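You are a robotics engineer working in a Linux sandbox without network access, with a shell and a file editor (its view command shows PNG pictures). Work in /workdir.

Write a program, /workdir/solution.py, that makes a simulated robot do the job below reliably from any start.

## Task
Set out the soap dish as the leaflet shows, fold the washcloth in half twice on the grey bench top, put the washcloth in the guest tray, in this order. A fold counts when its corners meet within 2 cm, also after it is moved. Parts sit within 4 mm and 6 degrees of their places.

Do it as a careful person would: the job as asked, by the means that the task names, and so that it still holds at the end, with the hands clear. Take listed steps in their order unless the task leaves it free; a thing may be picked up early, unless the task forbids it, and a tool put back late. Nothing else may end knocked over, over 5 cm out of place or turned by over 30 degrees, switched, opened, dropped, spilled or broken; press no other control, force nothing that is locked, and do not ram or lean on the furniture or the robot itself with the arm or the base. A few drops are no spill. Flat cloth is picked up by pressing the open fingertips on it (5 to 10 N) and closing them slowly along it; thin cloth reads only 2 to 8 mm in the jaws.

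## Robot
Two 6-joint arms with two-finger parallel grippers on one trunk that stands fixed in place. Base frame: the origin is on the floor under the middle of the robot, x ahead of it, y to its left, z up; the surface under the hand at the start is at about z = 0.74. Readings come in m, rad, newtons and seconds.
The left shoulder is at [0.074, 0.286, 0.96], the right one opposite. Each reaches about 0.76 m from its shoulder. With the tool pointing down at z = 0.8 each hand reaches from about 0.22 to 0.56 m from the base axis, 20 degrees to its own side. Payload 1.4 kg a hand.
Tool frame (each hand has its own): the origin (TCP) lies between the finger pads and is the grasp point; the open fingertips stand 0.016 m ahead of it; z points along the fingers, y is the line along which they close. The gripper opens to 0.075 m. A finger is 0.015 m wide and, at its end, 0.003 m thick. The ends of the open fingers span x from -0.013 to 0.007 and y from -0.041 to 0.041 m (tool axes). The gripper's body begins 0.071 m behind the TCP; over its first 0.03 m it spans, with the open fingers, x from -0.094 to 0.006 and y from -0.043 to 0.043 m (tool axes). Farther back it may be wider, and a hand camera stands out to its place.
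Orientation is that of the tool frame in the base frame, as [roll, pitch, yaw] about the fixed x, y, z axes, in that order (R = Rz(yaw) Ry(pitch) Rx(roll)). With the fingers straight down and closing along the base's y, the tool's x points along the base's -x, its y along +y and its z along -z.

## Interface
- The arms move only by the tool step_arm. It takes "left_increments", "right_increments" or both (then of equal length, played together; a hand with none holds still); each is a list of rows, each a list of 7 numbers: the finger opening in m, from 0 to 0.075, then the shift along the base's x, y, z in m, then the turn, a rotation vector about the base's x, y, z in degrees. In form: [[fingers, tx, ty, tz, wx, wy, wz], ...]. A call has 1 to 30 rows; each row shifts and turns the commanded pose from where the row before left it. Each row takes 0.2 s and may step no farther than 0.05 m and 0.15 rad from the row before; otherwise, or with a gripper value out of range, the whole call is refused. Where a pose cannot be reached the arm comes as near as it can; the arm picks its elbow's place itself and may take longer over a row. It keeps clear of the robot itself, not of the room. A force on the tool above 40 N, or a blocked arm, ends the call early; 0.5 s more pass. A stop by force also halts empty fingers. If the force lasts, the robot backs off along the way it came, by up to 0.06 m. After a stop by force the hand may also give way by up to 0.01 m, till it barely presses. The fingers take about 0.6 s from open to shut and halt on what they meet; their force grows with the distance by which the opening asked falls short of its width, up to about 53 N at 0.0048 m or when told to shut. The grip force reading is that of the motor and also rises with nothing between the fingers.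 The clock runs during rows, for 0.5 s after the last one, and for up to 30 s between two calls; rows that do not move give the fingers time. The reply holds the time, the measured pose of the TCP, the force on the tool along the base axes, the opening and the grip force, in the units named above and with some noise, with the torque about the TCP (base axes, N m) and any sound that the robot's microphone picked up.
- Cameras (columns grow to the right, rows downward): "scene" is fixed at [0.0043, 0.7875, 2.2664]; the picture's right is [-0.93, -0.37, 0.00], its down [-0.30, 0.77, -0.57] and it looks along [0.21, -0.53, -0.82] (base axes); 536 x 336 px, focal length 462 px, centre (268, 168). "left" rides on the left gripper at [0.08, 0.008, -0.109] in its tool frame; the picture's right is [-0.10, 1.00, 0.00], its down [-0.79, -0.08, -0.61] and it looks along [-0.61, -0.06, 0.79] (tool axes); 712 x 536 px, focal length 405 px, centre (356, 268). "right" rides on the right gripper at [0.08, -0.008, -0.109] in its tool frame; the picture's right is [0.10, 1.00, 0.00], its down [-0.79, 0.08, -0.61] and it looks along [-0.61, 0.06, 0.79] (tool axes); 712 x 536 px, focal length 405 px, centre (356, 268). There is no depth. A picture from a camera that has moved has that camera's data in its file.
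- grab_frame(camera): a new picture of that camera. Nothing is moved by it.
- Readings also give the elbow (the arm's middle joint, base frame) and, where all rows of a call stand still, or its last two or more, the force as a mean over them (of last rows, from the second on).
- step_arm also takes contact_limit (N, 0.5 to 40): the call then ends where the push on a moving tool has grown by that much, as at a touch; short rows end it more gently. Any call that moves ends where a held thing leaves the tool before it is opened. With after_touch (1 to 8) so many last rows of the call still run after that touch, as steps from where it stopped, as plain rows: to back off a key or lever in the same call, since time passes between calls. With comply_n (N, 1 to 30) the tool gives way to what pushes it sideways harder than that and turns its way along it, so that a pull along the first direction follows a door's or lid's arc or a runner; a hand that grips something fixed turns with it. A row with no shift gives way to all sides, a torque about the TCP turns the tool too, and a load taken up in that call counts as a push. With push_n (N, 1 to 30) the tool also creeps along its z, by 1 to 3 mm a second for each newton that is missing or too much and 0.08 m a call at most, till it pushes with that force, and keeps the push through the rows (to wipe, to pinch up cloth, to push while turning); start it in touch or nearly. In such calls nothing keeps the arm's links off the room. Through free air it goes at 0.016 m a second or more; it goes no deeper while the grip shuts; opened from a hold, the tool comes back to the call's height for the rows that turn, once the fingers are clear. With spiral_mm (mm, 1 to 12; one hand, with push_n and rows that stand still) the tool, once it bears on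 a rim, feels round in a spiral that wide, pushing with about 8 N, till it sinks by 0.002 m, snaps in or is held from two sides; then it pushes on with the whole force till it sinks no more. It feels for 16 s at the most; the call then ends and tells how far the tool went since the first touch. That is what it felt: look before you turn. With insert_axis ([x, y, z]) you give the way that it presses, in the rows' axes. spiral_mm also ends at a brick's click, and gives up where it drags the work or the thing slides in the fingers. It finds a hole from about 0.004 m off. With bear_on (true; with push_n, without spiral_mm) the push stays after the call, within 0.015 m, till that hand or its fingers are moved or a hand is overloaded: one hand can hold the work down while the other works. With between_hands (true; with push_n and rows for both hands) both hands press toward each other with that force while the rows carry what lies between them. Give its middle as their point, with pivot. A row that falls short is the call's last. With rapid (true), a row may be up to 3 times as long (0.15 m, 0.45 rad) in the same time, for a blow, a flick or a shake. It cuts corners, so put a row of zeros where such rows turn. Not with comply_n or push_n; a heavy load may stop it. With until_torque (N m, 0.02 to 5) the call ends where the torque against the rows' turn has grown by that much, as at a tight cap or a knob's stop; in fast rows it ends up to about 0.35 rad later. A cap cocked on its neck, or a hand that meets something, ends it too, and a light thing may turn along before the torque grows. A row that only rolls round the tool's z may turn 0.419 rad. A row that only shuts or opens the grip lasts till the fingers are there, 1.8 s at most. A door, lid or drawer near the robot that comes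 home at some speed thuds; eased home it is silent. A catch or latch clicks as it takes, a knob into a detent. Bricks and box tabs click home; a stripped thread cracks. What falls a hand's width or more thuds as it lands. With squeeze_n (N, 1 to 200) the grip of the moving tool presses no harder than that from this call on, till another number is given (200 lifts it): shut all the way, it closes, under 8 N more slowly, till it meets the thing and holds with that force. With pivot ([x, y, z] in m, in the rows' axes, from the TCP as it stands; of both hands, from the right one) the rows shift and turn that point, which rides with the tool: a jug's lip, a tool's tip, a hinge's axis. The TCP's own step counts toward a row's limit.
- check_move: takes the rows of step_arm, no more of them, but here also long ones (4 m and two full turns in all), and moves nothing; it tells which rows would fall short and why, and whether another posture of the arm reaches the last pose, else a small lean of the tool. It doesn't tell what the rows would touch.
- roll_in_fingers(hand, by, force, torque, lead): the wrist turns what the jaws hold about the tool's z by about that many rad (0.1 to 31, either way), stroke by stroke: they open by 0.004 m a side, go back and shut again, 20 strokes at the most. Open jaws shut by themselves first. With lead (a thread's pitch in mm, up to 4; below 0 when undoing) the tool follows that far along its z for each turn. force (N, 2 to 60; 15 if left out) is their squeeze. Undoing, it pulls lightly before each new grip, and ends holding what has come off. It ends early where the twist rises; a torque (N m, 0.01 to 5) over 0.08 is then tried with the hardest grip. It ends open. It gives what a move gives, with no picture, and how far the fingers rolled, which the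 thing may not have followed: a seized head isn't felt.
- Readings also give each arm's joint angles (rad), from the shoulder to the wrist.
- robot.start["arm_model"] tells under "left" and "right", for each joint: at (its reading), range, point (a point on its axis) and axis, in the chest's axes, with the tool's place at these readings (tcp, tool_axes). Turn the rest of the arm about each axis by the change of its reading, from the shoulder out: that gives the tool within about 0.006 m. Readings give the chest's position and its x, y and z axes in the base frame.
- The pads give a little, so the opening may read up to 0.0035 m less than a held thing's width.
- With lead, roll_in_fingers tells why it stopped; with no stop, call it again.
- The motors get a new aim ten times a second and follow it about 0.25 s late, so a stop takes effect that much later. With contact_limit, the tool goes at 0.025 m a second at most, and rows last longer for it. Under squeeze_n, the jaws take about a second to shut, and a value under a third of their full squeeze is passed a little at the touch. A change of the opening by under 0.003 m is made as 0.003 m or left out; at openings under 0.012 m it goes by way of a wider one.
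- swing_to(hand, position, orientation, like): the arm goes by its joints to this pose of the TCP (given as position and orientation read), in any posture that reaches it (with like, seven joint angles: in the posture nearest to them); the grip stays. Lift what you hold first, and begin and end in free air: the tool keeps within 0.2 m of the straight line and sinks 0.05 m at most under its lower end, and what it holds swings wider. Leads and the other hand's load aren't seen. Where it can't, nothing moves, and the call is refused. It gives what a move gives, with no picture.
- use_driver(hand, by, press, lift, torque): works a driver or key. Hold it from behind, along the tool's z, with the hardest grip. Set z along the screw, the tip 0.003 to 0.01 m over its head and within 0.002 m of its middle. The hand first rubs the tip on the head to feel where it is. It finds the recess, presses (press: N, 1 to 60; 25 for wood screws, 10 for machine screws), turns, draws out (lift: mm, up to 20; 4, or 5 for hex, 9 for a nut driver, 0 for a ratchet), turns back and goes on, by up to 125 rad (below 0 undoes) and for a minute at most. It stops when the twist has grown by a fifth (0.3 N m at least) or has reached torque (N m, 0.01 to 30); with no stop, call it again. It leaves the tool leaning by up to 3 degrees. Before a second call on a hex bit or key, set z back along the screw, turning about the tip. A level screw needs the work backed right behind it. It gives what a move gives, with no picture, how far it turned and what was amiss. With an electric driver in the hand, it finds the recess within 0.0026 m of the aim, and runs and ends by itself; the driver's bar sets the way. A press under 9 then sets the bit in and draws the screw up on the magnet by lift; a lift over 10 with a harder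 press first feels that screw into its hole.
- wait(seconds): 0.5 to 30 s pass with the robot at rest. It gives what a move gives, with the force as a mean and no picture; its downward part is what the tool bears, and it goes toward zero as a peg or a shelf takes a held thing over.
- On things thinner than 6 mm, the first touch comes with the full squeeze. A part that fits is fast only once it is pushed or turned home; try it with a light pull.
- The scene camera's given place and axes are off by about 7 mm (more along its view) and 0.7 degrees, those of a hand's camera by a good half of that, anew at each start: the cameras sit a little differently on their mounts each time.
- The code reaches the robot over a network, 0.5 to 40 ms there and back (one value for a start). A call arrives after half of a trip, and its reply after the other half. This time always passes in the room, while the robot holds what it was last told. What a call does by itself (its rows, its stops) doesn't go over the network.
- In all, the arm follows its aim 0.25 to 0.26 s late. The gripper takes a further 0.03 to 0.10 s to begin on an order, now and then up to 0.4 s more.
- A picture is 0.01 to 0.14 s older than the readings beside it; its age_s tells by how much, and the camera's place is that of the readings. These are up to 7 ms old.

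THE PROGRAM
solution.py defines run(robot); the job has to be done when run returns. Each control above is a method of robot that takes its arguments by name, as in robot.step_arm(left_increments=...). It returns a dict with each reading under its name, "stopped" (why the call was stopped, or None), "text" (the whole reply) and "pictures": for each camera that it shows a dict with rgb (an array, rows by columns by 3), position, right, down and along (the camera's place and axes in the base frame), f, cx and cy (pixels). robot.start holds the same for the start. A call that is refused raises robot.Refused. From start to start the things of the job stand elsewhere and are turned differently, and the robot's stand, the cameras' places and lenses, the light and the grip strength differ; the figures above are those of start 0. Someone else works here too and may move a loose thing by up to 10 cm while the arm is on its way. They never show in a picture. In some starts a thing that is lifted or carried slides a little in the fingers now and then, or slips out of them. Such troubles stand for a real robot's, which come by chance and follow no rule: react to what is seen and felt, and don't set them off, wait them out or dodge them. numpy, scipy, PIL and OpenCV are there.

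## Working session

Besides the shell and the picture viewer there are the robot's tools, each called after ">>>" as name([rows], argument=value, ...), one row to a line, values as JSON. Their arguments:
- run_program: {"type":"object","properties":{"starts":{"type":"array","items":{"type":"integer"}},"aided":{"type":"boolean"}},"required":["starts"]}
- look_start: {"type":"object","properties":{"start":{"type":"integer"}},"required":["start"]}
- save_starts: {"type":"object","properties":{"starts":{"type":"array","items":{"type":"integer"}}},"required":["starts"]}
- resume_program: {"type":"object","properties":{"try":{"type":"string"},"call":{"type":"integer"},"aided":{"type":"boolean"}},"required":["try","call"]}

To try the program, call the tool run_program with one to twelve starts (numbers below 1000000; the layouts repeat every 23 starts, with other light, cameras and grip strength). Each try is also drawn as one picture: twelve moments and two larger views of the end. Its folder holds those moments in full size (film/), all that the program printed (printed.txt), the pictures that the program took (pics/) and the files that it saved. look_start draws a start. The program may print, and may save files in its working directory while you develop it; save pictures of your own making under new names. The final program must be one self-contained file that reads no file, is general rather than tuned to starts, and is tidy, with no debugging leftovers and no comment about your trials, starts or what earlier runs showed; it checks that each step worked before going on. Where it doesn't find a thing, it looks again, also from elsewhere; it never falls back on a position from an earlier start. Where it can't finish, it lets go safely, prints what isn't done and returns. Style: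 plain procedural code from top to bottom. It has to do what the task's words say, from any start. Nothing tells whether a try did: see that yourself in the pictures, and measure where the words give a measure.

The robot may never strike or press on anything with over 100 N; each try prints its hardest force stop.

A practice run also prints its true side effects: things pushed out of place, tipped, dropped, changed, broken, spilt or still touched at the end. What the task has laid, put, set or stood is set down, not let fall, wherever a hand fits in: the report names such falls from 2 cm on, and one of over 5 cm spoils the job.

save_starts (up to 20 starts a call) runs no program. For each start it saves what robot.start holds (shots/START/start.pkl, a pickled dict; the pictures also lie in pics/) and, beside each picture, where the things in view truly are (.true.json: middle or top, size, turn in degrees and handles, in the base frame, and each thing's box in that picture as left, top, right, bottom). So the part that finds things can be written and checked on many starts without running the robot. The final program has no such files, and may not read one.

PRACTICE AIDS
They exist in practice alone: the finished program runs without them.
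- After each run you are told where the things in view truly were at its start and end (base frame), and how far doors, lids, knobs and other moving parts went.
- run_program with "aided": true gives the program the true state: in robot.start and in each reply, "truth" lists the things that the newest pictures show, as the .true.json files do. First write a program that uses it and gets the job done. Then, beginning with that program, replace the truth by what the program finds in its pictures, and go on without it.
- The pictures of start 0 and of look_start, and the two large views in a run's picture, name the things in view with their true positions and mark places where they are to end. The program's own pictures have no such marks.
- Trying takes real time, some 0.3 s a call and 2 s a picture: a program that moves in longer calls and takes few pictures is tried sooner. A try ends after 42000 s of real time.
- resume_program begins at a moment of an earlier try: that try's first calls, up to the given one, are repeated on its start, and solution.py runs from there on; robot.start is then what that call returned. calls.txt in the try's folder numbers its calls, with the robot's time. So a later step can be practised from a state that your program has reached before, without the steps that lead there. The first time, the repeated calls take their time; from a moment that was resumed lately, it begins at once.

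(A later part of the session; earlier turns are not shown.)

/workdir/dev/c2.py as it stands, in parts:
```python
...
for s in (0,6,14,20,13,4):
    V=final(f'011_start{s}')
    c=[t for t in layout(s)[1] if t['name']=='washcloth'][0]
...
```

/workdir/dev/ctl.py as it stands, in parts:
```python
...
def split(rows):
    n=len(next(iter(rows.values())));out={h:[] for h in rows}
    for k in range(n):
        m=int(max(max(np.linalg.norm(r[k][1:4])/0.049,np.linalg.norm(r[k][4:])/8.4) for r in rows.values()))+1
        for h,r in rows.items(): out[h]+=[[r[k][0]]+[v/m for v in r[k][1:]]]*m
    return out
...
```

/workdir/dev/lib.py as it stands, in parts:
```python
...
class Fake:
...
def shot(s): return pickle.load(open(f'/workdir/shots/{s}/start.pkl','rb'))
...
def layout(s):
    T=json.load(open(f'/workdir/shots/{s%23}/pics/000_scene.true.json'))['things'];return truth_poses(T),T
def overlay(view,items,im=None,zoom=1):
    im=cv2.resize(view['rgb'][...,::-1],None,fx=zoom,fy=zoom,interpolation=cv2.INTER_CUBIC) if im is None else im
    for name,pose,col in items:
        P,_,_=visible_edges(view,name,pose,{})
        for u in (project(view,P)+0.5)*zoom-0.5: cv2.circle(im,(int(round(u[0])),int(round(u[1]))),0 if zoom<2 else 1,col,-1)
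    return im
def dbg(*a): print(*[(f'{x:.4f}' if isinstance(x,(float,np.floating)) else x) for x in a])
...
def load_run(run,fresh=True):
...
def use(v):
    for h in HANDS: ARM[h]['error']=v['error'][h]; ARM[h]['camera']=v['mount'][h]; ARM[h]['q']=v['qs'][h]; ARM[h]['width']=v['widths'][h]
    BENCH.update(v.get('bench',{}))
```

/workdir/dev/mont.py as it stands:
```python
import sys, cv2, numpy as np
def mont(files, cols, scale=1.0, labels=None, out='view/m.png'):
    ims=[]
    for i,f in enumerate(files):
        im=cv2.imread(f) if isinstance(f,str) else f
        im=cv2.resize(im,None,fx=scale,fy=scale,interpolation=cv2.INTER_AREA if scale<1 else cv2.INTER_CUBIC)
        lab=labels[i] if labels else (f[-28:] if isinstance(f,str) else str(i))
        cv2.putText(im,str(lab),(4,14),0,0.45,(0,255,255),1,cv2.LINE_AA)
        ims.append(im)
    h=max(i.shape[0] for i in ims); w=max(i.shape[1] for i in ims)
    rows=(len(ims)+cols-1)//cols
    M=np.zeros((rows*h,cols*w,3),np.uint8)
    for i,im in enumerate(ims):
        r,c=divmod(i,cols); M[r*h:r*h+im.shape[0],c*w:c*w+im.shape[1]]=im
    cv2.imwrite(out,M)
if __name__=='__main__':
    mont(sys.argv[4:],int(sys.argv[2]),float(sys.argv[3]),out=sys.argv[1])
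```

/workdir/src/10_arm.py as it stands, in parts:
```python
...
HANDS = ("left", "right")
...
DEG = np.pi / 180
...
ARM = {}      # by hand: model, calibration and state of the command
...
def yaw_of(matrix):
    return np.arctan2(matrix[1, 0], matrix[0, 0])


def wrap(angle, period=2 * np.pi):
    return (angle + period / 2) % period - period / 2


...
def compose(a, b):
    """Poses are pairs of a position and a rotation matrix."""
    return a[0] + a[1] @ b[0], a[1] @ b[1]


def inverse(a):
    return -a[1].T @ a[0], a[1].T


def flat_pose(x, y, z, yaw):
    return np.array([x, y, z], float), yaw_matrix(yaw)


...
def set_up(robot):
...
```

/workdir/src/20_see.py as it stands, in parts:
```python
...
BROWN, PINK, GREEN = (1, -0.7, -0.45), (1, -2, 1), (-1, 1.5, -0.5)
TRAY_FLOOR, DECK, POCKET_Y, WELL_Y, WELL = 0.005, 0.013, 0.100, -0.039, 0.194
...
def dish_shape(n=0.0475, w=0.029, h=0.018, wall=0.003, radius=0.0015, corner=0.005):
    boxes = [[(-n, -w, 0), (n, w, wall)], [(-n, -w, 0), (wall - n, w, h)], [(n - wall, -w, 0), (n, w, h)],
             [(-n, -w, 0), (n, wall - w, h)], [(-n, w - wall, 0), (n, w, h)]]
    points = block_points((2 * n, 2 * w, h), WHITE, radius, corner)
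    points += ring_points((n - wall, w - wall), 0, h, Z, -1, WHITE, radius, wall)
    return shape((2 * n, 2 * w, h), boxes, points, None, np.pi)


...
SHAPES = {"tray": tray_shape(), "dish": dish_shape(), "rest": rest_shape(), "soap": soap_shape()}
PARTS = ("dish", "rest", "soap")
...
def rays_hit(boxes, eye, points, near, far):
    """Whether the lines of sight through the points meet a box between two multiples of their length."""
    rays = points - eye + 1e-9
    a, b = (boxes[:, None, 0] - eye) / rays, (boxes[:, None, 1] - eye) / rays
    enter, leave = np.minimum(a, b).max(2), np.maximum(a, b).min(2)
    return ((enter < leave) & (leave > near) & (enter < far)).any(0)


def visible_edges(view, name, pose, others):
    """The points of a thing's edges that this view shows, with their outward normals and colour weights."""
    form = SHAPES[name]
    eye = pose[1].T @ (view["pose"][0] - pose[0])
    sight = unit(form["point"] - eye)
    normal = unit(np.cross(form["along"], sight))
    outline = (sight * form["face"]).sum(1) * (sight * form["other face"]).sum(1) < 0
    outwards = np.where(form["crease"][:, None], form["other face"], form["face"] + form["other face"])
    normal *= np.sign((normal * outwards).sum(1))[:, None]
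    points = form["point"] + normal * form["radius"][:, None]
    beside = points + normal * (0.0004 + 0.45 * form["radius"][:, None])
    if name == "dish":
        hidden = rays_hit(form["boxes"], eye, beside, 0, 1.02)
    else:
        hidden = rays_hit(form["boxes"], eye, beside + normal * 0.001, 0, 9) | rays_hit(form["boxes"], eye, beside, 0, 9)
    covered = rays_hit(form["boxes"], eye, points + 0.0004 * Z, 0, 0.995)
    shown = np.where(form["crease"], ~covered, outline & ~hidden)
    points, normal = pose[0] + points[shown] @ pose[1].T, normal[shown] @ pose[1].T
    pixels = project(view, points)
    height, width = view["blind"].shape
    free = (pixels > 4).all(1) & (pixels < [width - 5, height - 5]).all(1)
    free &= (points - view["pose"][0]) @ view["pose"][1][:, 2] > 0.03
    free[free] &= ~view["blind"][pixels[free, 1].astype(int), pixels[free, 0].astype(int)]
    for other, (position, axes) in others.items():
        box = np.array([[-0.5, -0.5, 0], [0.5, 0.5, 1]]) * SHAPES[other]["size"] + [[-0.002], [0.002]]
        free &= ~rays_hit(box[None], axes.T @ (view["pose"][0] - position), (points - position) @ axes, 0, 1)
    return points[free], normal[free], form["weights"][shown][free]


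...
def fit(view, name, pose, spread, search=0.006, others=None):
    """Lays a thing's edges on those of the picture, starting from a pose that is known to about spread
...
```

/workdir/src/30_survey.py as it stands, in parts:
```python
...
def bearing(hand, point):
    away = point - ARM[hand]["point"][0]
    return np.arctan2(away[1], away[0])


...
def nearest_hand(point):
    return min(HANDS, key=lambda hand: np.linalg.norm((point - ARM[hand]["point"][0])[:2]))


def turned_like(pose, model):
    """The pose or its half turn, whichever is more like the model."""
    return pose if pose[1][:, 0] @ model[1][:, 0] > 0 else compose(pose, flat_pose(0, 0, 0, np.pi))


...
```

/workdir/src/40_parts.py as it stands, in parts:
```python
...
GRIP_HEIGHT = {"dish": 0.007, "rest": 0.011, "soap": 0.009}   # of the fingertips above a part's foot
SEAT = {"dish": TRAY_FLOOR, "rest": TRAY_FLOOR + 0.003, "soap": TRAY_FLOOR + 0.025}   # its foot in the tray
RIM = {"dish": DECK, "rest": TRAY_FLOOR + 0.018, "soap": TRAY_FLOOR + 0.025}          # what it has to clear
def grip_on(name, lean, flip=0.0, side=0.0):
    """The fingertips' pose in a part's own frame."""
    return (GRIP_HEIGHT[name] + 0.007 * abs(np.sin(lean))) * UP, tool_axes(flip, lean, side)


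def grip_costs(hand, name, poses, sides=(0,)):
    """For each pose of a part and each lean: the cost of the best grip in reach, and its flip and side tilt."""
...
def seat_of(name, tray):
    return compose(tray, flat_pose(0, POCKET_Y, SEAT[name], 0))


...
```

View /workdir/view/m.png

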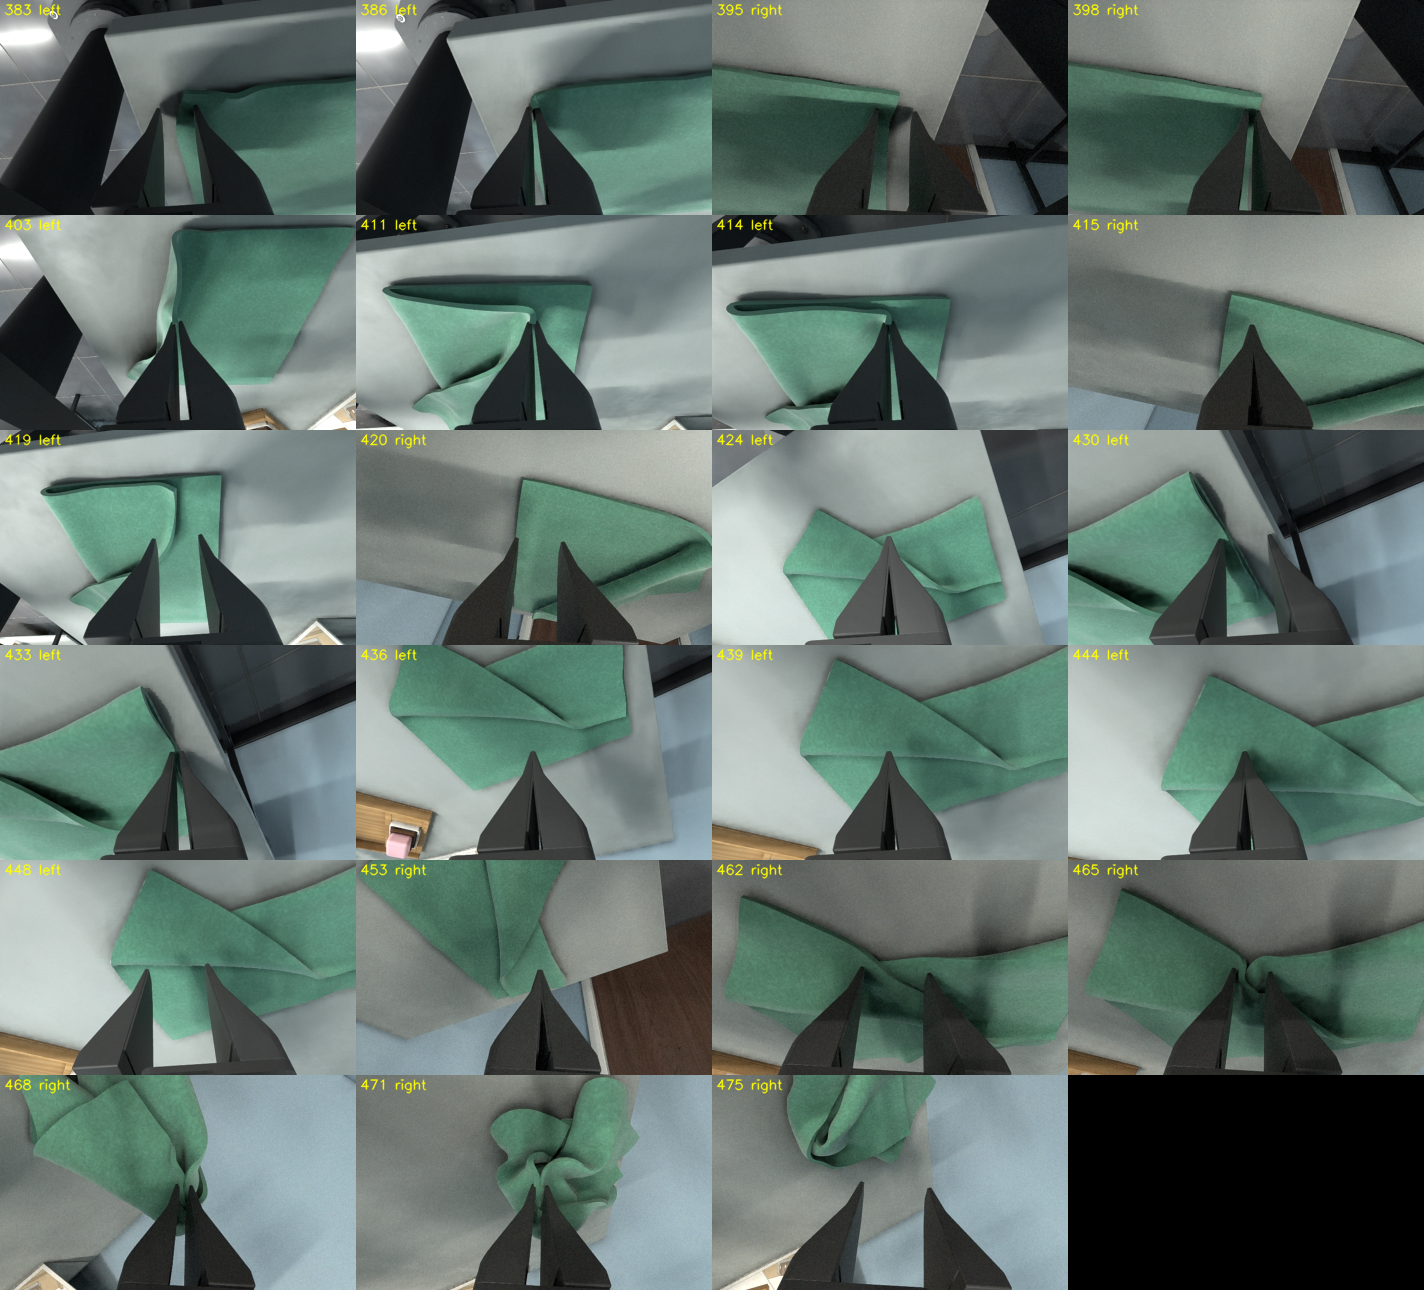

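```bash
cd /workdir
for s in 8 13 15 17 20 6 1; do echo == $s; awk '/CHECKPOINT survey/{f=1} /CHECKPOINT dish/{f=0} f' runs/011_start$s/dbg.txt | grep -E "off|lowered|seated|STOP" | cut -c1-130; cat runs/011_start$s/printed.txt | tail -1; done
```

```text
== 8
[104] off [-0.8305  2.3703 39.4479] [ 0.6328 -0.149  -0.2552]
[111] off [-0.4933  0.7847 19.601 ] [ 0.4698  0.0546 -0.0434]
[118] off [-0.2554 -0.6307 11.3434] [-0.4788  0.1799 -0.0113]
[119] lowered [0.1192 0.3705 7.4457] [ 0.0688 -0.0993 -0.0673]
[122] STOP stopped in row 2 (right hand): the force on the tool passed its limit at 40 N (the readings are from after the stop); t
[126] seated dish 0.6421 95 [-1.5571 -2.4343 -5.0444] [-0.551   0.0644  0.0014]
dish True rest True soap True dish [-1.  1.  0.] 0 8; rest [-2. -2.  1.] 0 8; soap [ 2. -8.  1.] -1 8; 
== 13
[102] off [ 0.8959  4.1588 39.1992] [0.2726 0.3219 0.1591]
[109] off [-1.3456 -0.3906 18.7012] [0.1773 0.0698 0.0371]
[115] off [ 0.7903 -0.7024 12.7231] [-0.1375 -0.0912  0.0344]
[122] off [-0.5487  0.7967  9.9314] [-0.1449  0.3546  0.1506]
[123] lowered [-2.0169  0.3066  6.2583] [ 0.168   0.1074 -0.1307]
[131] seated dish 0.8485 99 [ 1.008  -0.1828  4.8536] [ 0.3684 -4.6107 -0.1284]
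dish True rest True soap True dish [3. 1. 0.] 0 5; rest [2. 3. 1.] -1 5; soap [-2.  1.  2.] 0 5; 
== 15
[107] off [-2.9127 -1.6294 39.3265] [-0.845   0.6096  0.2235]
[114] off [ 2.5166  2.041  19.3886] [ 0.2681  0.3651 -0.1237]
[121] off [ 3.3389  1.8419 13.0104] [ 0.2954 -0.4895  0.0998]
[126] off [ 0.287  -0.1456 12.3615] [ 0.2079 -0.0214 -0.0528]
[127] lowered [-0.2588 -0.2653  3.9094] [-0.0575  0.0233  0.0671]
[134] seated dish 0.8276 87 [-2.1536 -0.331   6.1478] [0.9177 2.7257 0.1874]
dish True rest False soap True dish [-2. -1.  0.] 0 5; rest [222.  37.  -8.] 34 12; soap [ -2.   2. -20.] 0 5; 
== 17
[145] STOP None time_s: 266.4 left_position: [0.2736, 0.3724, 0.9977] left_orientation: [-3.135, 0.092, -2.808] left_contact_force
[148] off [-269.9677  -73.0093   50.3744] [-24.4943  19.7769  91.518 ]
[149] STOP None time_s: 274.5 left_position: [0.2733, 0.3724, 0.9977] left_orientation: [-3.135, 0.092, -2.808] left_contact_force
[155] off [ 2.3497  6.6684 13.6235] [ 1.4747 -0.0862 -0.0386]
[162] off [ 1.2067 -6.8334 17.5856] [ 0.8416 -0.1226 -0.5519]
[169] off [ 0.9716 -3.7609 15.8713] [ 1.0992 -0.1304 -0.51  ]
[176] off [ 1.7523 -0.7092 10.8898] [-1.5029 -0.1579 -0.6602]
[183] off [ 1.7043 -5.3786 10.0875] [-1.3769 -0.1122 -0.371 ]
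[189] lowered [ 0.9022 -2.9989  9.635 ] [-0.5498 -0.4284  0.0407]
[196] seated dish 0.7684 95 [-1.8742 -1.9713  1.3379] [-6.7916  0.1421  0.2253]
dish True rest False soap True dish [-1. -8.  0.] 1 9; rest [-347.   43.   -8.] 33 0; soap [ -3.  -0. -15.] 1 12; 
== 20
[109] off [-1.5849 -1.3126 37.8944] [-1.2167  0.602  -0.2906]
[116] off [-0.3766 -0.0653 20.8936] [-0.1459  0.2126  0.1964]
[121] off [-0.0824  0.7262 12.8124] [-0.3017 -0.102   0.3994]
[122] lowered [1.2821 1.0157 8.6189] [ 0.0778 -0.5931  0.5296]
[129] seated dish 0.8046 87 [-1.6706  0.1252  6.2059] [1.0761 5.0513 0.7384]
dish True rest True soap True dish [-1.  1.  0.] 0 5; rest [ 0. -0.  1.] 1 5; soap [-1. -1.  2.] 0 5; 
== 6
[107] off [-6.0174  4.2967 44.1089] [ 0.4314  0.5339 -0.2168]
[114] off [-2.6563 -0.7651 17.8948] [-0.1658  0.6318 -0.4839]
[121] off [ 2.9922 -0.57   12.1189] [ 0.4237 -0.3219 -0.023 ]
[128] off [-0.3139 -0.9783 11.8575] [-0.0266 -0.1727  0.0417]
[135] off [-0.0685 -0.9493 10.9352] [ 0.0168 -0.2581  0.0273]
[136] lowered [2.9597 0.4961 7.3453] [-0.0294 -0.9577 -0.0006]
[143] seated dish 0.8488 86 [-0.7253  0.469   6.9303] [ 0.193   4.0718 -0.4774]
dish True rest True soap True dish [1. 0. 0.] 0 0; rest [-1.  1.  1.] 0 0; soap [-0. -1.  1.] 0 0; 
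== 1
[128] off [ 6.5227  1.2806 42.7916] [ 0.754 -0.408  0.229]
[135] off [-0.9358 -2.3617 20.9705] [-0.1753  0.0289 -0.0024]
[142] off [-0.2808  0.6513 11.4434] [-0.0668 -0.0075 -0.3068]
[143] lowered [1.6557 0.2198 6.152 ] [-0.0624 -0.0061  0.0941]
[150] seated dish 0.9059 85 [-1.1359  0.4755  7.6235] [1.1971 4.5645 0.0164]
dish True rest True soap True dish [-1.  0.  0.] 0 0; rest [-1. -3.  1.] 0 0; soap [-4. -5.  1.] 0 0; 
```

```bash
cd /workdir/dev; cat > t10.py <<'EOF'
from lib import *
import itertools
for s in range(23):
    set_up(Fake(shot(s)))
    P,T=layout(s)
    if len(P)<4: print(s,'missing',set(SHAPES)-set(P))
    out=[]
    for n in PARTS:
        if n not in P: continue
        c={h:grip_costs(h,n,[P[n]],(0,-3,3,-6,6))[0].min() for h in HANDS}
        h=nearest_hand(P[n][0]); d=np.linalg.norm((P[n][0]-ARM[h]['point'][0])[:2]); rel=wrap(yaw_of(P[n][1])-bearing(h,P[n][0]),np.pi)/DEG
        if min(c.values())>4: out.append(f"{n} {h} d={d:.3f} rel={rel:.0f} at {P[n][0][:2]} cost {min(c.values()):.1f}")
    put=[grip_costs('right',n,[seat_of(n,P['tray'])],(0,-3,3,-6,6,-9,9))[0].min() for n in PARTS]
    st=seat_of('dish',P['tray'])
    print(s,'put',np.round(put,1),'d=%.2f'%np.linalg.norm((st[0]-ARM['right']['point'][0])[:2]),'rel=%.0f'%(wrap(yaw_of(st[1])-bearing('right',st[0]),np.pi)/DEG),out)
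EOF
python3 t10.py; grep -h "seated" ../runs/011_start{0,14,22,4,2}/dbg.txt
```

```text
0 put [0.4 0.5 0.5] d=0.51 rel=-63 ['soap left d=0.639 rel=43 at [0.637 0.025] cost inf']
1 put [0.1 0.1 0.1] d=0.35 rel=-80 ['rest left d=0.625 rel=45 at [0.633 0.049] cost inf']
2 put [1.4 1.5 1.8] d=0.55 rel=66 []
3 put [0.2 0.2 0.2] d=0.44 rel=31 []
4 put [0.1 0.1 0.1] d=0.34 rel=73 ['rest left d=0.608 rel=-87 at [0.664 0.23 ] cost inf']
5 put [0.1 0.1 0.1] d=0.36 rel=53 []
6 put [0.2 0.2 0.2] d=0.46 rel=14 ['rest left d=0.564 rel=-88 at [0.587 0.1  ] cost inf']
7 put [0.1 0.1 0.1] d=0.25 rel=65 []
8 put [0.2 0.2 0.2] d=0.24 rel=89 []
9 put [0.3 0.3 0.4] d=0.50 rel=-54 []
10 put [0.1 0.1 0.1] d=0.36 rel=74 []
11 put [0.2 0.2 0.2] d=0.48 rel=-10 []
12 put [0.2 0.2 0.2] d=0.46 rel=-35 []
13 put [0.2 0.2 0.2] d=0.48 rel=65 []
14 put [0.1 0.1 0.1] d=0.35 rel=-72 []
15 put [0.1 0.1 0.1] d=0.36 rel=-64 ['rest left d=0.672 rel=22 at [0.695 0.081] cost inf']
16 put [0.1 0.1 0.1] d=0.34 rel=-3 []
17 put [2.4 2.6 3.4] d=0.54 rel=-83 ['rest right d=0.621 rel=-85 at [ 0.622 -0.036] cost inf']
18 put [0.1 0.2 0.2] d=0.43 rel=-21 ['rest left d=0.578 rel=-78 at [0.596 0.084] cost inf', 'soap right d=0.649 rel=-57 at [ 0.659 -0.051] cost inf']
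19 put [0.2 0.2 0.3] d=0.49 rel=-83 []
20 put [0.2 0.2 0.2] d=0.30 rel=-88 []
21 put [0.2 0.2 0.2] d=0.48 rel=-33 []
22 put [0.1 0.1 0.1] d=0.38 rel=79 ['dish left d=0.568 rel=78 at [0.627 0.335] cost inf']
[179] seated dish 0.7300 100 [ 0.4431 -0.777   2.3027] [-0.0438 -0.0228  0.0078]
[227] seated rest 0.3750 144 [1.5219 3.7421 0.3472] [-2.428  -1.3644 -0.561 ]
[336] seated soap 0.7381 42 [-2.4881 -2.5478  3.5392] [ 2.6725 -1.1638 -0.4532]
[191] seated dish 0.8830 94 [0.1996 0.7205 2.0862] [ 0.5091  1.0449 -0.0918]
[257] seated rest 0.4465 159 [-0.8773  0.7796  1.1708] [-0.1227  0.0634 -0.1068]
[331] seated soap 0.5333 45 [-0.493   2.2505  5.0624] [ 0.5221  0.9887 -0.4704]
[275] seated dish 0.9053 95 [-0.8492  0.0759  2.2289] [ 0.9438 -0.2236 -0.3579]
[348] seated rest 0.4932 148 [-1.911   1.9728  4.6317] [ 1.0088  0.7835 -0.1216]
[413] seated soap 0.5814 43 [0.8169 1.1132 4.6429] [0.7477 1.7936 0.6243]
[146] seated dish 0.9011 91 [0.4137 0.4168 1.7394] [-0.3905 -0.0483 -0.0038]
[412] seated soap 0.4600 50 [-0.4696  6.9053 -0.9094] [-0.5253 -2.0452 -0.2775]
[158] seated dish 0.9065 107 [ 4.8597 -1.0422  8.0965] [-0.0249  0.5658 -0.0861]
[234] seated rest 0.3571 140 [7.1837 3.1582 4.9489] [ 1.1858  5.0184 -1.4819]
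[355] seated soap 0.3261 46 [6.1902 3.5777 1.4921] [-0.9748  3.6873 -3.843 ]
```

```bash
cd /workdir; for s in 4 17 6 1 15 22; do echo == $s; grep -E -A8 "\] draw " runs/011_start$s/dbg.txt | grep -E "draw|measure" | cut -c1-170 | head -9; done
```

```text
== 4
[158] draw rest left 29.0000 0.0000 (0.6662 0.2347 0.7686 | 173.7) [0.6623 0.2353 0.7683]
[159] drawn (0.6048 0.2409 0.7621 | 173.8)
[164] measure rest left [0.12 0.56 0.24] (141, '(0.6440 0.2385 0.7373 | 88.7)')
[167] measure rest left [0.61 0.66 0.31] (128, '(0.6433 0.2397 0.7404 | 88.5)')
[170] measure rest left [0.66 0.53] (142, '(0.6424 0.2406 0.7430 | 89.0)')
[177] draw rest left 26.0000 0.0000 (0.6454 0.2422 0.7686 | 173.7) [0.6425 0.2427 0.7681]
[178] drawn (0.5821 0.2488 0.7580 | 174.1)
[183] measure rest left [0.11 0.52 0.36] (141, '(0.6329 0.2389 0.7356 | 88.6)')
[186] measure rest left [0.73 0.75 0.39] (142, '(0.6346 0.2385 0.7408 | 88.0)')
== 17
[208] draw rest right 32.0000 0.0000 (0.6239 -0.0244 0.7763 | -154.8) [ 0.6168 -0.0274  0.7658]
[209] drawn (0.5624 -0.0546 0.7574 | -154.5)
[214] measure rest right [0.18 0.79 0.55] (136, '(0.6171 -0.0327 0.7399 | 120.2)')
[217] measure rest right [0.74 0.72 0.41] (126, '(0.6203 -0.0303 0.7387 | 119.7)')
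[221] measure rest right [0.79 0.81] (142, '(0.6163 -0.0309 0.7405 | 120.2)')
[228] draw rest right 32.0000 0.0000 (0.6194 -0.0289 0.7684 | -154.4) [ 0.6153 -0.0291  0.7662]
[229] drawn (0.5630 -0.0555 0.7658 | -154.3)
[234] measure rest right [0.13 0.8  0.57] (134, '(0.6227 -0.0295 0.7395 | 124.1)')
[237] measure rest right [0.76 0.74 0.31] (141, '(0.6233 -0.0295 0.7388 | 123.8)')
== 6
[156] draw rest left 23.0000 0.0000 (0.5997 0.0958 0.7662 | 159.1) [0.598  0.0968 0.7641]
[157] drawn (0.5560 0.1128 0.7668 | 159.3)
[162] measure rest left [0.3  0.65 0.28] (150, '(0.5666 0.1110 0.7376 | 74.2)')
[165] measure rest left [0.81 0.86 0.41] (145, '(0.5670 0.1105 0.7386 | 74.0)')
[168] measure rest left [0.64 0.6 ] (166, '(0.5661 0.1135 0.7405 | 74.6)')
[175] measure rest left [0.58 0.59] (162, '(0.5667 0.1132 0.7409 | 74.6)')
== 1
[163] draw rest left 32.0000 -30.0000 (0.6250 0.0404 0.7670 | 156.8) [0.6234 0.0439 0.7648]
[164] drawn (0.5972 0.0787 0.7684 | 156.6)
[169] measure rest left [0.2  0.67 0.21] (136, '(0.6182 0.0769 0.7359 | 12.3)')
[173] measure rest left [0.75 0.74 0.31] (100, '(0.6179 0.0778 0.7370 | 12.1)')
[176] measure rest left [0.78 0.8 ] (90, '(0.6181 0.0811 0.7399 | 12.2)')
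[183] measure rest left [0.8  0.76] (75, '(0.6171 0.0813 0.7403 | 12.1)')
== 15
[146] draw rest left 44.0000 -50.0000 (0.6874 0.0811 0.7692 | 161.8) [0.6832 0.0801 0.7683]
[147] drawn (0.6681 0.1310 0.7663 | 161.1)
[152] measure rest left [0.18 0.82 0.25] (80, '(0.6974 0.1088 0.7367 | -12.2)')
[155] measure rest left [0.76 0.79 0.21] (80, '(0.6963 0.1136 0.7375 | -12.7)')
[158] measure rest left [0.72 0.72] (94, '(0.6959 0.1144 0.7419 | -12.4)')
[165] draw rest left 38.0000 -30.0000 (0.6746 0.1184 0.7723 | 163.8) [0.6697 0.1202 0.7682]
[166] drawn (0.6347 0.1578 0.7682 | 163.8)
[171] measure rest left [0.83 0.81 0.24] (81, '(0.6626 0.1395 0.7371 | -14.2)')
[174] measure rest left [0.81 0.79 0.3 ] (96, '(0.6661 0.1427 0.7394 | -14.3)')
== 22
[157] draw dish left 23.0000 0.0000 (0.6567 0.2863 0.7511 | 178.8) [0.6498 0.2897 0.745 ]
[158] drawn (0.6011 0.2876 0.7471 | 179.0)
[164] measure dish left [0.29 0.68 0.27] (95, '(0.6118 0.2902 0.7417 | 75.5)')
[167] measure dish left [0.91 0.9  0.08] (107, '(0.6154 0.2878 0.7404 | 75.6)')
[172] measure dish left [0.36 0.92] (76, '(0.6217 0.2831 0.7403 | 75.2)')
[173] STOP stopped in row 3 (left hand): the force on the tool passed its limit at 41 N (the readings are from after the stop); the commanded pose is now the measured one
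[175] STOP stopped in row 2 (left hand): the force on the tool passed its limit at 40 N (the readings are from after the stop); the commanded pose is now the measured one
```

```bash
cd /workdir; grep -l "held thing" runs/011*/dbg.txt; grep -B4 -A6 "held thing" runs/011*/dbg.txt | cut -c1-170 | sed 's/runs.011_//'; grep -h SOUND runs/011*/dbg.txt | head; grep -h "\] held" runs/011*/dbg.txt | python3 -c "
import sys,re
for l in sys.stdin:
    a=re.findall(r'array\(\[([^\]]*)\]',l)
    if len(a)==2:
        p=[float(x) for x in a[0].split(',')];r=[float(x) for x in a[1].split(',')]
        if max(map(abs,p))>4 or max(map(abs,r))>3: print(l[:130].strip())
" | head -20
```

```text
runs/011_start14/dbg.txt
start14/dbg.txt-[127] take dish (0.3446 -0.1214 0.7413 | 45.2) hand (0.3447 -0.1202 0.7710 | -134.4)
start14/dbg.txt-[131] grip at [-0.786  -1.0793 -0.5374] 0.0015
start14/dbg.txt-[132] width 0.0572
start14/dbg.txt-[136] held dish (0.61, 66, array([0.1271, 0.0652, 0.0456]), array([-0.1231, -0.0174, -0.1702]))
start14/dbg.txt:[137] STOP stopped in row 6 (right hand): the held thing left the tool; the commanded pose is now the measured one time_s: 241.9 left_position: [
start14/dbg.txt-[144] measure dish right [0.94 0.93 0.22] (86, '(0.3434 -0.1117 0.7417 | 37.8)')
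start14/dbg.txt-[147] measure dish right [0.89 0.92 0.28] (107, '(0.3444 -0.1127 0.7417 | 38.0)')
start14/dbg.txt-[147] plan dish [(0.2, 'right', 5, None)]
start14/dbg.txt-[150] measure dish right [0.83 0.85] (86, '(0.3480 -0.1114 0.7407 | 37.6)')
start14/dbg.txt-[150] take dish (0.3480 -0.1114 0.7407 | 37.6) hand (0.3446 -0.1124 0.7923 | -142.2)
start14/dbg.txt-[154] measure dish right [0.78 0.84] (86, '(0.3482 -0.1116 0.7409 | 37.6)')
--
start14/dbg.txt-[266] take soap (0.6090 -0.0309 0.7410 | 4.0) hand (0.6102 -0.0309 0.7747 | -175.5)
start14/dbg.txt-[269] grip at [-0.1548 -0.3748  0.1938] 0.0009
start14/dbg.txt-[270] width 0.0416
start14/dbg.txt-[273] held soap (0.62, 24, array([ 0.0546,  0.404 , -0.0006]), array([ 0.7347,  0.0373, -0.0966]))
start14/dbg.txt:[274] STOP stopped in row 6 (right hand): the held thing left the tool; the commanded pose is now the measured one time_s: 422.6 left_position: [
start14/dbg.txt-[281] measure soap right [0.76 0.82 0.24] (50, '(0.6102 -0.0289 0.7423 | 5.8)')
start14/dbg.txt-[284] measure soap right [0.82 0.8  0.02] (50, '(0.6140 -0.0307 0.7424 | 5.9)')
start14/dbg.txt-[284] plan soap [(4.2, 'right', 35, None)]
start14/dbg.txt-[287] measure soap right [0.8  0.84] (50, '(0.6141 -0.0293 0.7405 | 5.9)')
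start14/dbg.txt-[287] take soap (0.6141 -0.0293 0.7405 | 5.9) hand (0.6115 -0.0298 0.7995 | -174.1)
start14/dbg.txt-[294] measure soap right [0.82 0.76] (50, '(0.6161 -0.0321 0.7414 | 5.7)')
[198] held rest (0.24, 111, array([-8.4194, -1.6497, -1.6202]), array([ 0.2456, -0.5267, -0.0844]))
[198] held rest (0.17, 98, array([10.1815, -1.1874, -0.9211]), array([ 0.2843, -0.791 ,  0.8868]))
[198] held rest (0.3, 128, array([ 6.0332, -0.5335, -2.5792]), array([-0.0498, -9.1649,  0.8933]))
[198] held rest (0.33, 61, array([1.236 , 0.1343, 3.5006]), array([0.5491, 8.8099, 0.9881]))
[235] held soap (0.87, 30, array([-2.519 , -0.7044, -5.7624]), array([-0.3232,  1.9968, -0.5183]))
[249] held soap (0.83, 30, array([-1.0398,  0.1596, -0.0221]), array([-0.0177,  3.2963,  0.0269]))
[108] held dish (0.67, 73, array([ 0.3814,  3.095 , -4.1811]), array([-0.2085,  0.048 ,  0.8068]))
[383] held soap (0.74, 34, array([1.0292, 0.0001, 0.7429]), array([ 0.0485, -3.4667, -0.1305]))
[226] held rest (0.33, 57, array([-6.3135,  0.0188, -0.6922]), array([-0.5095, -0.2009,  1.5151]))
[314] held soap (0.73, 30, array([-0.7392,  0.2621,  0.277 ]), array([-0.0451,  3.3148,  0.1201]))
[342] held soap (0.5, 30, array([-1.0195,  0.9046, -1.3584]), array([ 0.0368,  5.0581, -1.1927]))
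[342] held soap (0.5, 30, array([-8.1515,  0.0223,  4.8292]), array([-0.2954,  2.2048,  0.2678]))
[342] held soap (0.07, 30, array([ 7.8312, -0.7271, -0.9578]), array([ 0.0326,  0.4978, -0.0547]))
[342] held soap (0.22, 41, array([-3.7971,  2.5759, -1.0532]), array([ -0.4781, -11.2263,   0.4567]))
[342] held soap (0.75, 28, array([-3.4422,  0.0678,  2.0486]), array([-0.1468,  9.2557, -0.2541]))
[107] held dish (0.2, 61, array([-8.1946,  1.9812,  0.9502]), array([-0.4866, -1.4193, -0.1592]))
[107] held dish (0.08, 60, array([ 6.7086, -0.1678,  0.5078]), array([ 0.0226, -0.772 ,  2.4719]))
[107] held dish (0.13, 62, array([1.0926, 0.4885, 2.7455]), array([ -0.1891, -12.2614,   0.3061]))
[107] held dish (0.04, 57, array([ 0.0163, -0.3601,  0.3967]), array([ 0.0383, 12.3542,  0.097 ]))
[195] held rest (0.16, 109, array([-9.248 , -1.3925, -1.3247]), array([0.3895, 1.6986, 1.0449]))
```

```bash
cd /workdir; python3 - <<'EOF'
p='src/20_see.py'; s=open(p).read()
old=s[s.index("    for other, (position, axes) in others.items():"):s.index("    return points[free], normal[free]")]
new='''    for other, (position, axes) in others.items():
        boxes = SHAPES[other]["boxes"] + np.array([[-1, -1, 0], [1, 1, 1]]) * (0.0 if other == "tray" else 0.0012)
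        free &= ~rays_hit(boxes, axes.T @ (view["pose"][0] - position), (points - position) @ axes, 0, 1)
'''
s=s.replace(old,new)
s=s.replace("boxes = [[(-n, -w, 0), (n, w, wall)], [(-n, -w, 0), (wall - n, w, h)]","boxes = [[(-n, -w, 0), (n, w, 0.004)], [(-n, -w, 0), (wall - n, w, h)]")
open(p,'w').write(s)
p='src/40_parts.py'; s=open(p).read()
s=s.replace('"rest": TRAY_FLOOR + 0.003, "soap": TRAY_FLOOR + 0.025}   #','"rest": TRAY_FLOOR + 0.004, "soap": TRAY_FLOOR + 0.026}   #').replace('"soap": TRAY_FLOOR + 0.025}          #','"soap": TRAY_FLOOR + 0.026}          #')
open(p,'w').write(s)
EOF
cd dev; cat > t11.py <<'EOF'
from lib import *
import re
ims=[]
def tray_from(dish): return compose(dish,inverse(flat_pose(0,POCKET_Y,SEAT['dish'],0)))
for s in (0,1,2,6,14,22,4):
    V={v['n']:v for v in load_run(f'011_start{s}')}
    L=open(f'../runs/011_start{s}/dbg.txt').read()
    for m in re.finditer(r'\[(\d+)\] lowered.*?\[(\d+)\] seated (\w+)',L,re.S):
        name=m[3]
        if name=='dish': continue
        for n,kind in ((int(m[1])+2,'held'),(int(m[2]),'after')):
            v=V.get(n) or V.get(n+1); use(v); T=v['true']; tray=v['things']['tray']
            d0=seat_of('dish',tray); oth={'tray':tray}|{p:seat_of(p,tray) for p in PARTS[1:PARTS.index(name)+1]}
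            fd=fit(v,'dish',d0,np.r_[0.005,0.005,0.004,0.7*DEG,0.7*DEG,2*DEG],0.008,oth)
            if not fd: print(s,name,kind,'no dish'); continue
            tr=tray_from(fd['pose']); oth={'tray':tr}|{p:seat_of(p,tr) for p in PARTS[:PARTS.index(name)+1]}
            fd=fit(v,'dish',fd['pose'],np.r_[0.005,0.005,0.004,0.7*DEG,0.7*DEG,2*DEG],0.002,{k:p for k,p in oth.items() if k!='dish'})
            tr=tray_from(fd['pose']); oth={'tray':tr}|{p:seat_of(p,tr) for p in PARTS[:PARTS.index(name)]}
            sp=np.r_[0.004,0.004,0.0005 if kind=='after' else 0.003,0.5*DEG,0.5*DEG,4*DEG]
            f=fit(v,name,seat_of(name,tr),sp,0.006,oth)
            o=compose(inverse(seat_of(name,tr)),f['pose'])
            td=turned_like(T['dish'],tray); to=compose(inverse(td),turned_like(T[name],tray))
            print(s,name,kind,'dish %.2f %d'%(fd['share'],fd['count']),'part %.2f %d'%(f['share'],f['count']),(o[0]*1000).round(1),round(yaw_of(o[1])/DEG,1),'true',(to[0]*1000).round(0),round(yaw_of(to[1])/DEG))
            if s in (0,14): ims.append(overlay(v,[('dish',fd['pose'],(0,255,0)),(name,f['pose'],(0,255,255))])[40:380,180:535])
mont(ims,4,1,None,'/workdir/view/m.png')
EOF
python3 t11.py
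```

```text
0 rest held dish 0.62 55 part 0.23 70 [-2.   0.6  5.9] -0.5 true [-1.  3. 17.] 0
0 rest after dish 0.94 53 part 0.29 107 [ 0.3 -2.9 -0.1] -0.4 true [ 1. -1.  4.] 0
0 soap held dish 0.89 35 part 0.76 29 [-1.   0.   0.7] 0.2 true [-3. -1. 26.] 0
0 soap after dish 0.90 50 part 0.58 43 [-3.3 -2.2  0.1] -0.4 true [-3. -1. 26.] 0
1 rest held dish 0.68 37 part 0.37 107 [-1.5  1.3  2.9] -0.6 true [ 2.  3. 12.] -1
1 rest after dish 0.68 74 part 0.32 118 [ 1.7 -0.6 -0. ] 0.1 true [ 1. -2.  4.] 1
1 soap held dish 0.88 41 part 0.73 26 [ 0.4 -0.8  2.1] 0.3 true [-3. -2. 26.] 1
1 soap after dish 0.83 48 part 0.41 44 [-2.  -2.8  0. ] 1.8 true [-3. -5. 26.] 0
2 rest held dish 0.49 37 part 0.26 38 [ 0.9  1.5 -2.4] 1.1 true [-8. 13.  8.] 0
2 rest after dish 0.76 54 part 0.06 94 [ 3.2 -2.7 -0.1] -1.4 true [-9. 13.  8.] 0
2 soap held dish 0.68 31 part 0.28 46 [ 0.  -4.   0.2] 0.1 true [ 3. 13. 25.] 1
2 soap after dish 0.90 39 part 0.37 46 [6.7 3.8 0. ] -6.1 true [10.  0. 24.] 0
6 rest held dish 0.88 40 part 0.26 95 [-7.6  1.9 -3.4] 2.2 true [2. 1. 4.] 0
6 rest after dish 0.92 62 part 0.24 161 [-1.3  0.1  0.1] 0.4 true [2. 1. 4.] 0
6 soap held dish 0.78 36 part 0.64 28 [-0.8 -0.4 -0.3] -0.1 true [-1. -1. 26.] 0
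6 soap after dish 0.96 46 part 0.54 50 [ 0.1 -1.1  0.1] 0.1 true [-1. -1. 26.] 0
14 rest held dish 0.63 38 part 0.60 95 [-2.7  0.7  3. ] 0.5 true [-1.  0.  8.] 0
14 rest after dish 0.84 85 part 0.34 119 [-0.3  1.7 -0.1] 0.1 true [-1.  2.  4.] 0
14 soap held no dish
14 soap after dish 0.84 64 part 0.47 45 [0.5 1.6 0.1] 0.1 true [ 0.  1. 26.] 0
22 rest held dish 0.90 39 part 0.47 101 [2.5 1.2 0.6] 0.5 true [0. 1. 7.] 0
22 rest after dish 0.83 77 part 0.32 115 [-0.5 -0.2 -0.2] -0.7 true [-1.  1.  4.] 0
22 soap held dish 0.92 36 part 0.75 28 [ 1.7 -1.4 -0.5] 0.4 true [ 3. -1. 26.] 1
22 soap after dish 0.88 60 part 0.51 43 [ 2.4 -0.2  0. ] 0.4 true [ 3. -1. 26.] 1
4 soap held dish 0.91 35 part 0.66 29 [-1.5  4.1 -2.2] 1.0 true [-2.  4. 24.] 0
4 soap after dish 0.44 63 part 0.48 50 [-1.3  5.4 -0. ] 0.1 true [-2.  5.  4.] 0
```

View /workdir/view/m.png

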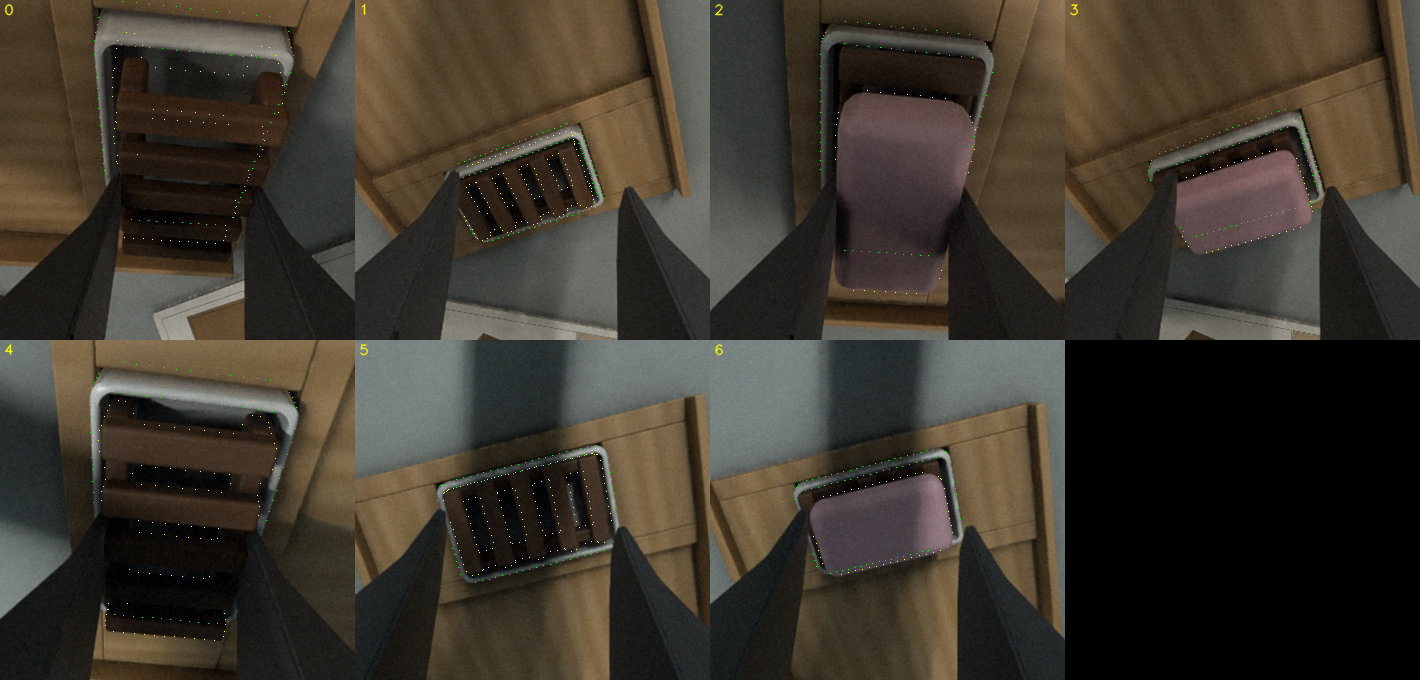

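```bash
cd /workdir/dev; cat > t12.py <<'EOF'
from lib import *
import re
def tray_from(dish): return compose(dish,inverse(flat_pose(0,POCKET_Y,SEAT['dish'],0)))
base=dict(SHAPES['rest'])
D=[]
for s in (0,1,6,14,22,2):
    V={v['n']:v for v in load_run(f'011_start{s}')}
    L=open(f'../runs/011_start{s}/dbg.txt').read()
    n=int(re.search(r'\[(\d+)\] seated rest',L)[1]); v=V[n]; use(v); T=v['true']; tray=v['things']['tray']
    fd=fit(v,'dish',seat_of('dish',tray),np.r_[0.005,0.005,0.004,0.7*DEG,0.7*DEG,2*DEG],0.008,{'tray':tray,'rest':seat_of('rest',tray)})
    tr=tray_from(fd['pose'])
    fd=fit(v,'dish',fd['pose'],np.r_[0.005,0.005,0.004,0.7*DEG,0.7*DEG,2*DEG],0.002,{'tray':tr,'rest':seat_of('rest',tr)})
    D.append((s,v,tray_from(fd['pose']),compose(inverse(turned_like(T['dish'],tray)),turned_like(T['rest'],tray))[0]))
for top in (0,1):
  for wts in [BROWN,(1,-0.7,-0.3),(1,0,-1),(1.3,-0.5,-0.4),(1,0,0)]:
    f=dict(base); w=np.tile(wts,(len(f['point']),1)).astype(float)
    if wts[0]>1.1 or wts==(1,0,0): w[abs(f['along'][:,1])<0.5]=BROWN
    f['weights']=w
    if top:
        k=f['point'][:,2]>0.019
        for a in ("point", "along", "face", "other face", "weights", "radius", "crease"): f[a]=f[a][k]
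    SHAPES['rest']=f; out=[]
    for s,v,tr,to in D:
        r=fit(v,'rest',seat_of('rest',tr),np.r_[0.004,0.004,0.0005,0.5*DEG,0.5*DEG,4*DEG],0.005,{'tray':tr,'dish':seat_of('dish',tr)})
        o=compose(inverse(seat_of('rest',tr)),r['pose'])[0]
        out.append('%.2f(%4.1f %4.1f)'%(r['share'],*((o-to)[:2]*1000)))
    print(top,wts,*out)
EOF
python3 t12.py
```

```text
0 (1, -0.7, -0.45) 0.28(-0.6 -1.8) 0.28( 0.6  1.4) 0.26(-6.3 -0.9) 0.28( 1.1 -0.8) 0.32( 0.4 -1.3) 0.06(12.8 -15.8)
0 (1, -0.7, -0.3) 0.30(-0.4 -1.9) 0.30( 0.7  0.9) 0.28(-5.5 -0.6) 0.34(-0.5 -0.6) 0.45( 0.3 -0.0) 0.09(13.4 -8.3)
0 (1, 0, -1) 0.36(-0.3 -2.4) 0.33( 0.7  1.2) 0.22(-3.2 -0.3) 0.39(-0.5 -0.3) 0.50( 0.4 -0.0) 0.09(13.4 -8.9)
0 (1.3, -0.5, -0.4) 0.32( 0.0 -2.3) 0.35( 0.4  1.6) 0.27(-6.7 -0.8) 0.32(-0.4 -0.8) 0.36( 0.6 -0.7) 0.08(13.6 -16.1)
0 (1, 0, 0) 0.44( 0.3 -2.0) 0.25(-0.5  1.2) 0.29(-6.7 -0.9) 0.25(-0.6 -0.5) 0.37( 0.5 -0.4) 0.06(13.8 -15.6)
1 (1, -0.7, -0.45) 0.48( 1.8  5.1) 0.43( 0.7  2.0) 0.38( 1.1 -0.1) 0.41( 1.1 -0.7) 0.35( 0.8 -0.5) 0.15(13.2 -8.7)
1 (1, -0.7, -0.3) 0.38( 1.6  5.0) 0.47( 0.7  2.1) 0.23(-3.5 -0.6) 0.44(-0.5 -0.1) 0.48( 1.0 -0.2) 0.11(13.6 -8.9)
1 (1, 0, -1) 0.46( 1.6  5.0) 0.49( 0.7  2.1) 0.27(-3.3 -0.3) 0.48(-0.5 -0.5) 0.54( 1.1 -0.1) 0.15(13.3 -8.7)
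1 (1.3, -0.5, -0.4) 0.50( 1.1 -2.4) 0.26(-0.9  2.0) 0.19(-3.1  0.1) 0.35(-0.3 -0.5) 0.40( 1.0 -0.5) 0.15(14.1 -8.8)
1 (1, 0, 0) 0.72( 0.8 -2.3) 0.26(-0.8  1.9) 0.26(-5.5 -0.6) 0.43(-0.7 -0.9) 0.22( 4.3 -0.2) 0.16(14.3 -9.1)
```

```bash
cd /workdir/dev; cat > t13.py <<'EOF'
from lib import *
import re
base=dict(SHAPES['rest'])
D=[]
for s in (0,1,6,14,22,2,8,13,20):
    V={v['n']:v for v in load_run(f'011_start{s}')}
    L=open(f'../runs/011_start{s}/dbg.txt').read()
    L=L[L.index('CHECKPOINT dish'):L.index('CHECKPOINT rest')]
    L=L[L.rindex('] width'):]
    ns=sorted({int(n) for n in re.findall(r'\[(\d+)\] held rest',L)})
    v=V[ns[0]]; use(v)
    plan=re.findall(r'plan rest \[\(([\w.]+), .right., (-?\d+)',open(f'../runs/011_start{s}/dbg.txt').read())[-1]
    sp=np.r_[0.005, 0.003, 0.003, 1.5 * DEG, 5 * DEG, 2 * DEG]
    f=fit(v,'rest',compose(v['hand'],inverse(grip_on('rest',int(plan[1])*DEG))),sp,0.005)
    D.append((s,[V[n] for n in (ns[0],ns[1],ns[2],ns[-1])],compose(inverse(v['hand']),f['pose']),dict(ARM['right'])))
for wts in [BROWN,(0.8,-0.7,-0.5),(0.5,-0.6,-0.5),(0.2,-0.5,-0.4),(1,-1.4,0)]:
    f=dict(base); f['weights']=np.tile(wts,(len(f['point']),1)).astype(float); SHAPES['rest']=f
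    R=[]
    for s,vs,held,arm in D:
        r=[fit(v,'rest',compose(v['hand'],held),sp,0.005) for v in vs]
        R.append([(x['share'],np.linalg.norm(compose(inverse(compose(v['hand'],held)),x['pose'])[0][:2])*1000) for x,v in zip(r,vs)])
    R=np.array(R); print(wts,'share mean',R[...,0].mean(0).round(2),'min',R[...,0].min(0).round(2),'shift med',np.median(R[...,1],0).round(1),'max',R[...,1].max(0).round(1))
EOF
python3 t13.py
```

```text
(1, -0.7, -0.45) share mean [0.72 0.65 0.66 0.62] min [0.63 0.51 0.52 0.49] shift med [0.1 0.3 0.3 0.3] max [1.  1.1 0.7 0.8]
(0.8, -0.7, -0.5) share mean [0.73 0.74 0.7  0.67] min [0.65 0.59 0.52 0.58] shift med [0.1 0.3 0.3 0.3] max [1.1 1.1 0.6 1.1]
(0.5, -0.6, -0.5) share mean [0.77 0.73 0.7  0.66] min [0.6  0.54 0.62 0.58] shift med [0.2 0.4 0.2 0.3] max [1.2 1.1 0.7 0.8]
(0.2, -0.5, -0.4) share mean [0.75 0.74 0.72 0.64] min [0.67 0.61 0.63 0.55] shift med [0.2 0.2 0.4 0.3] max [1.3 1.1 0.8 0.9]
(1, -1.4, 0) share mean [0.74 0.73 0.7  0.66] min [0.64 0.6  0.63 0.49] shift med [0.1 0.3 0.3 0.3] max [1.2 1.2 0.7 1. ]
```

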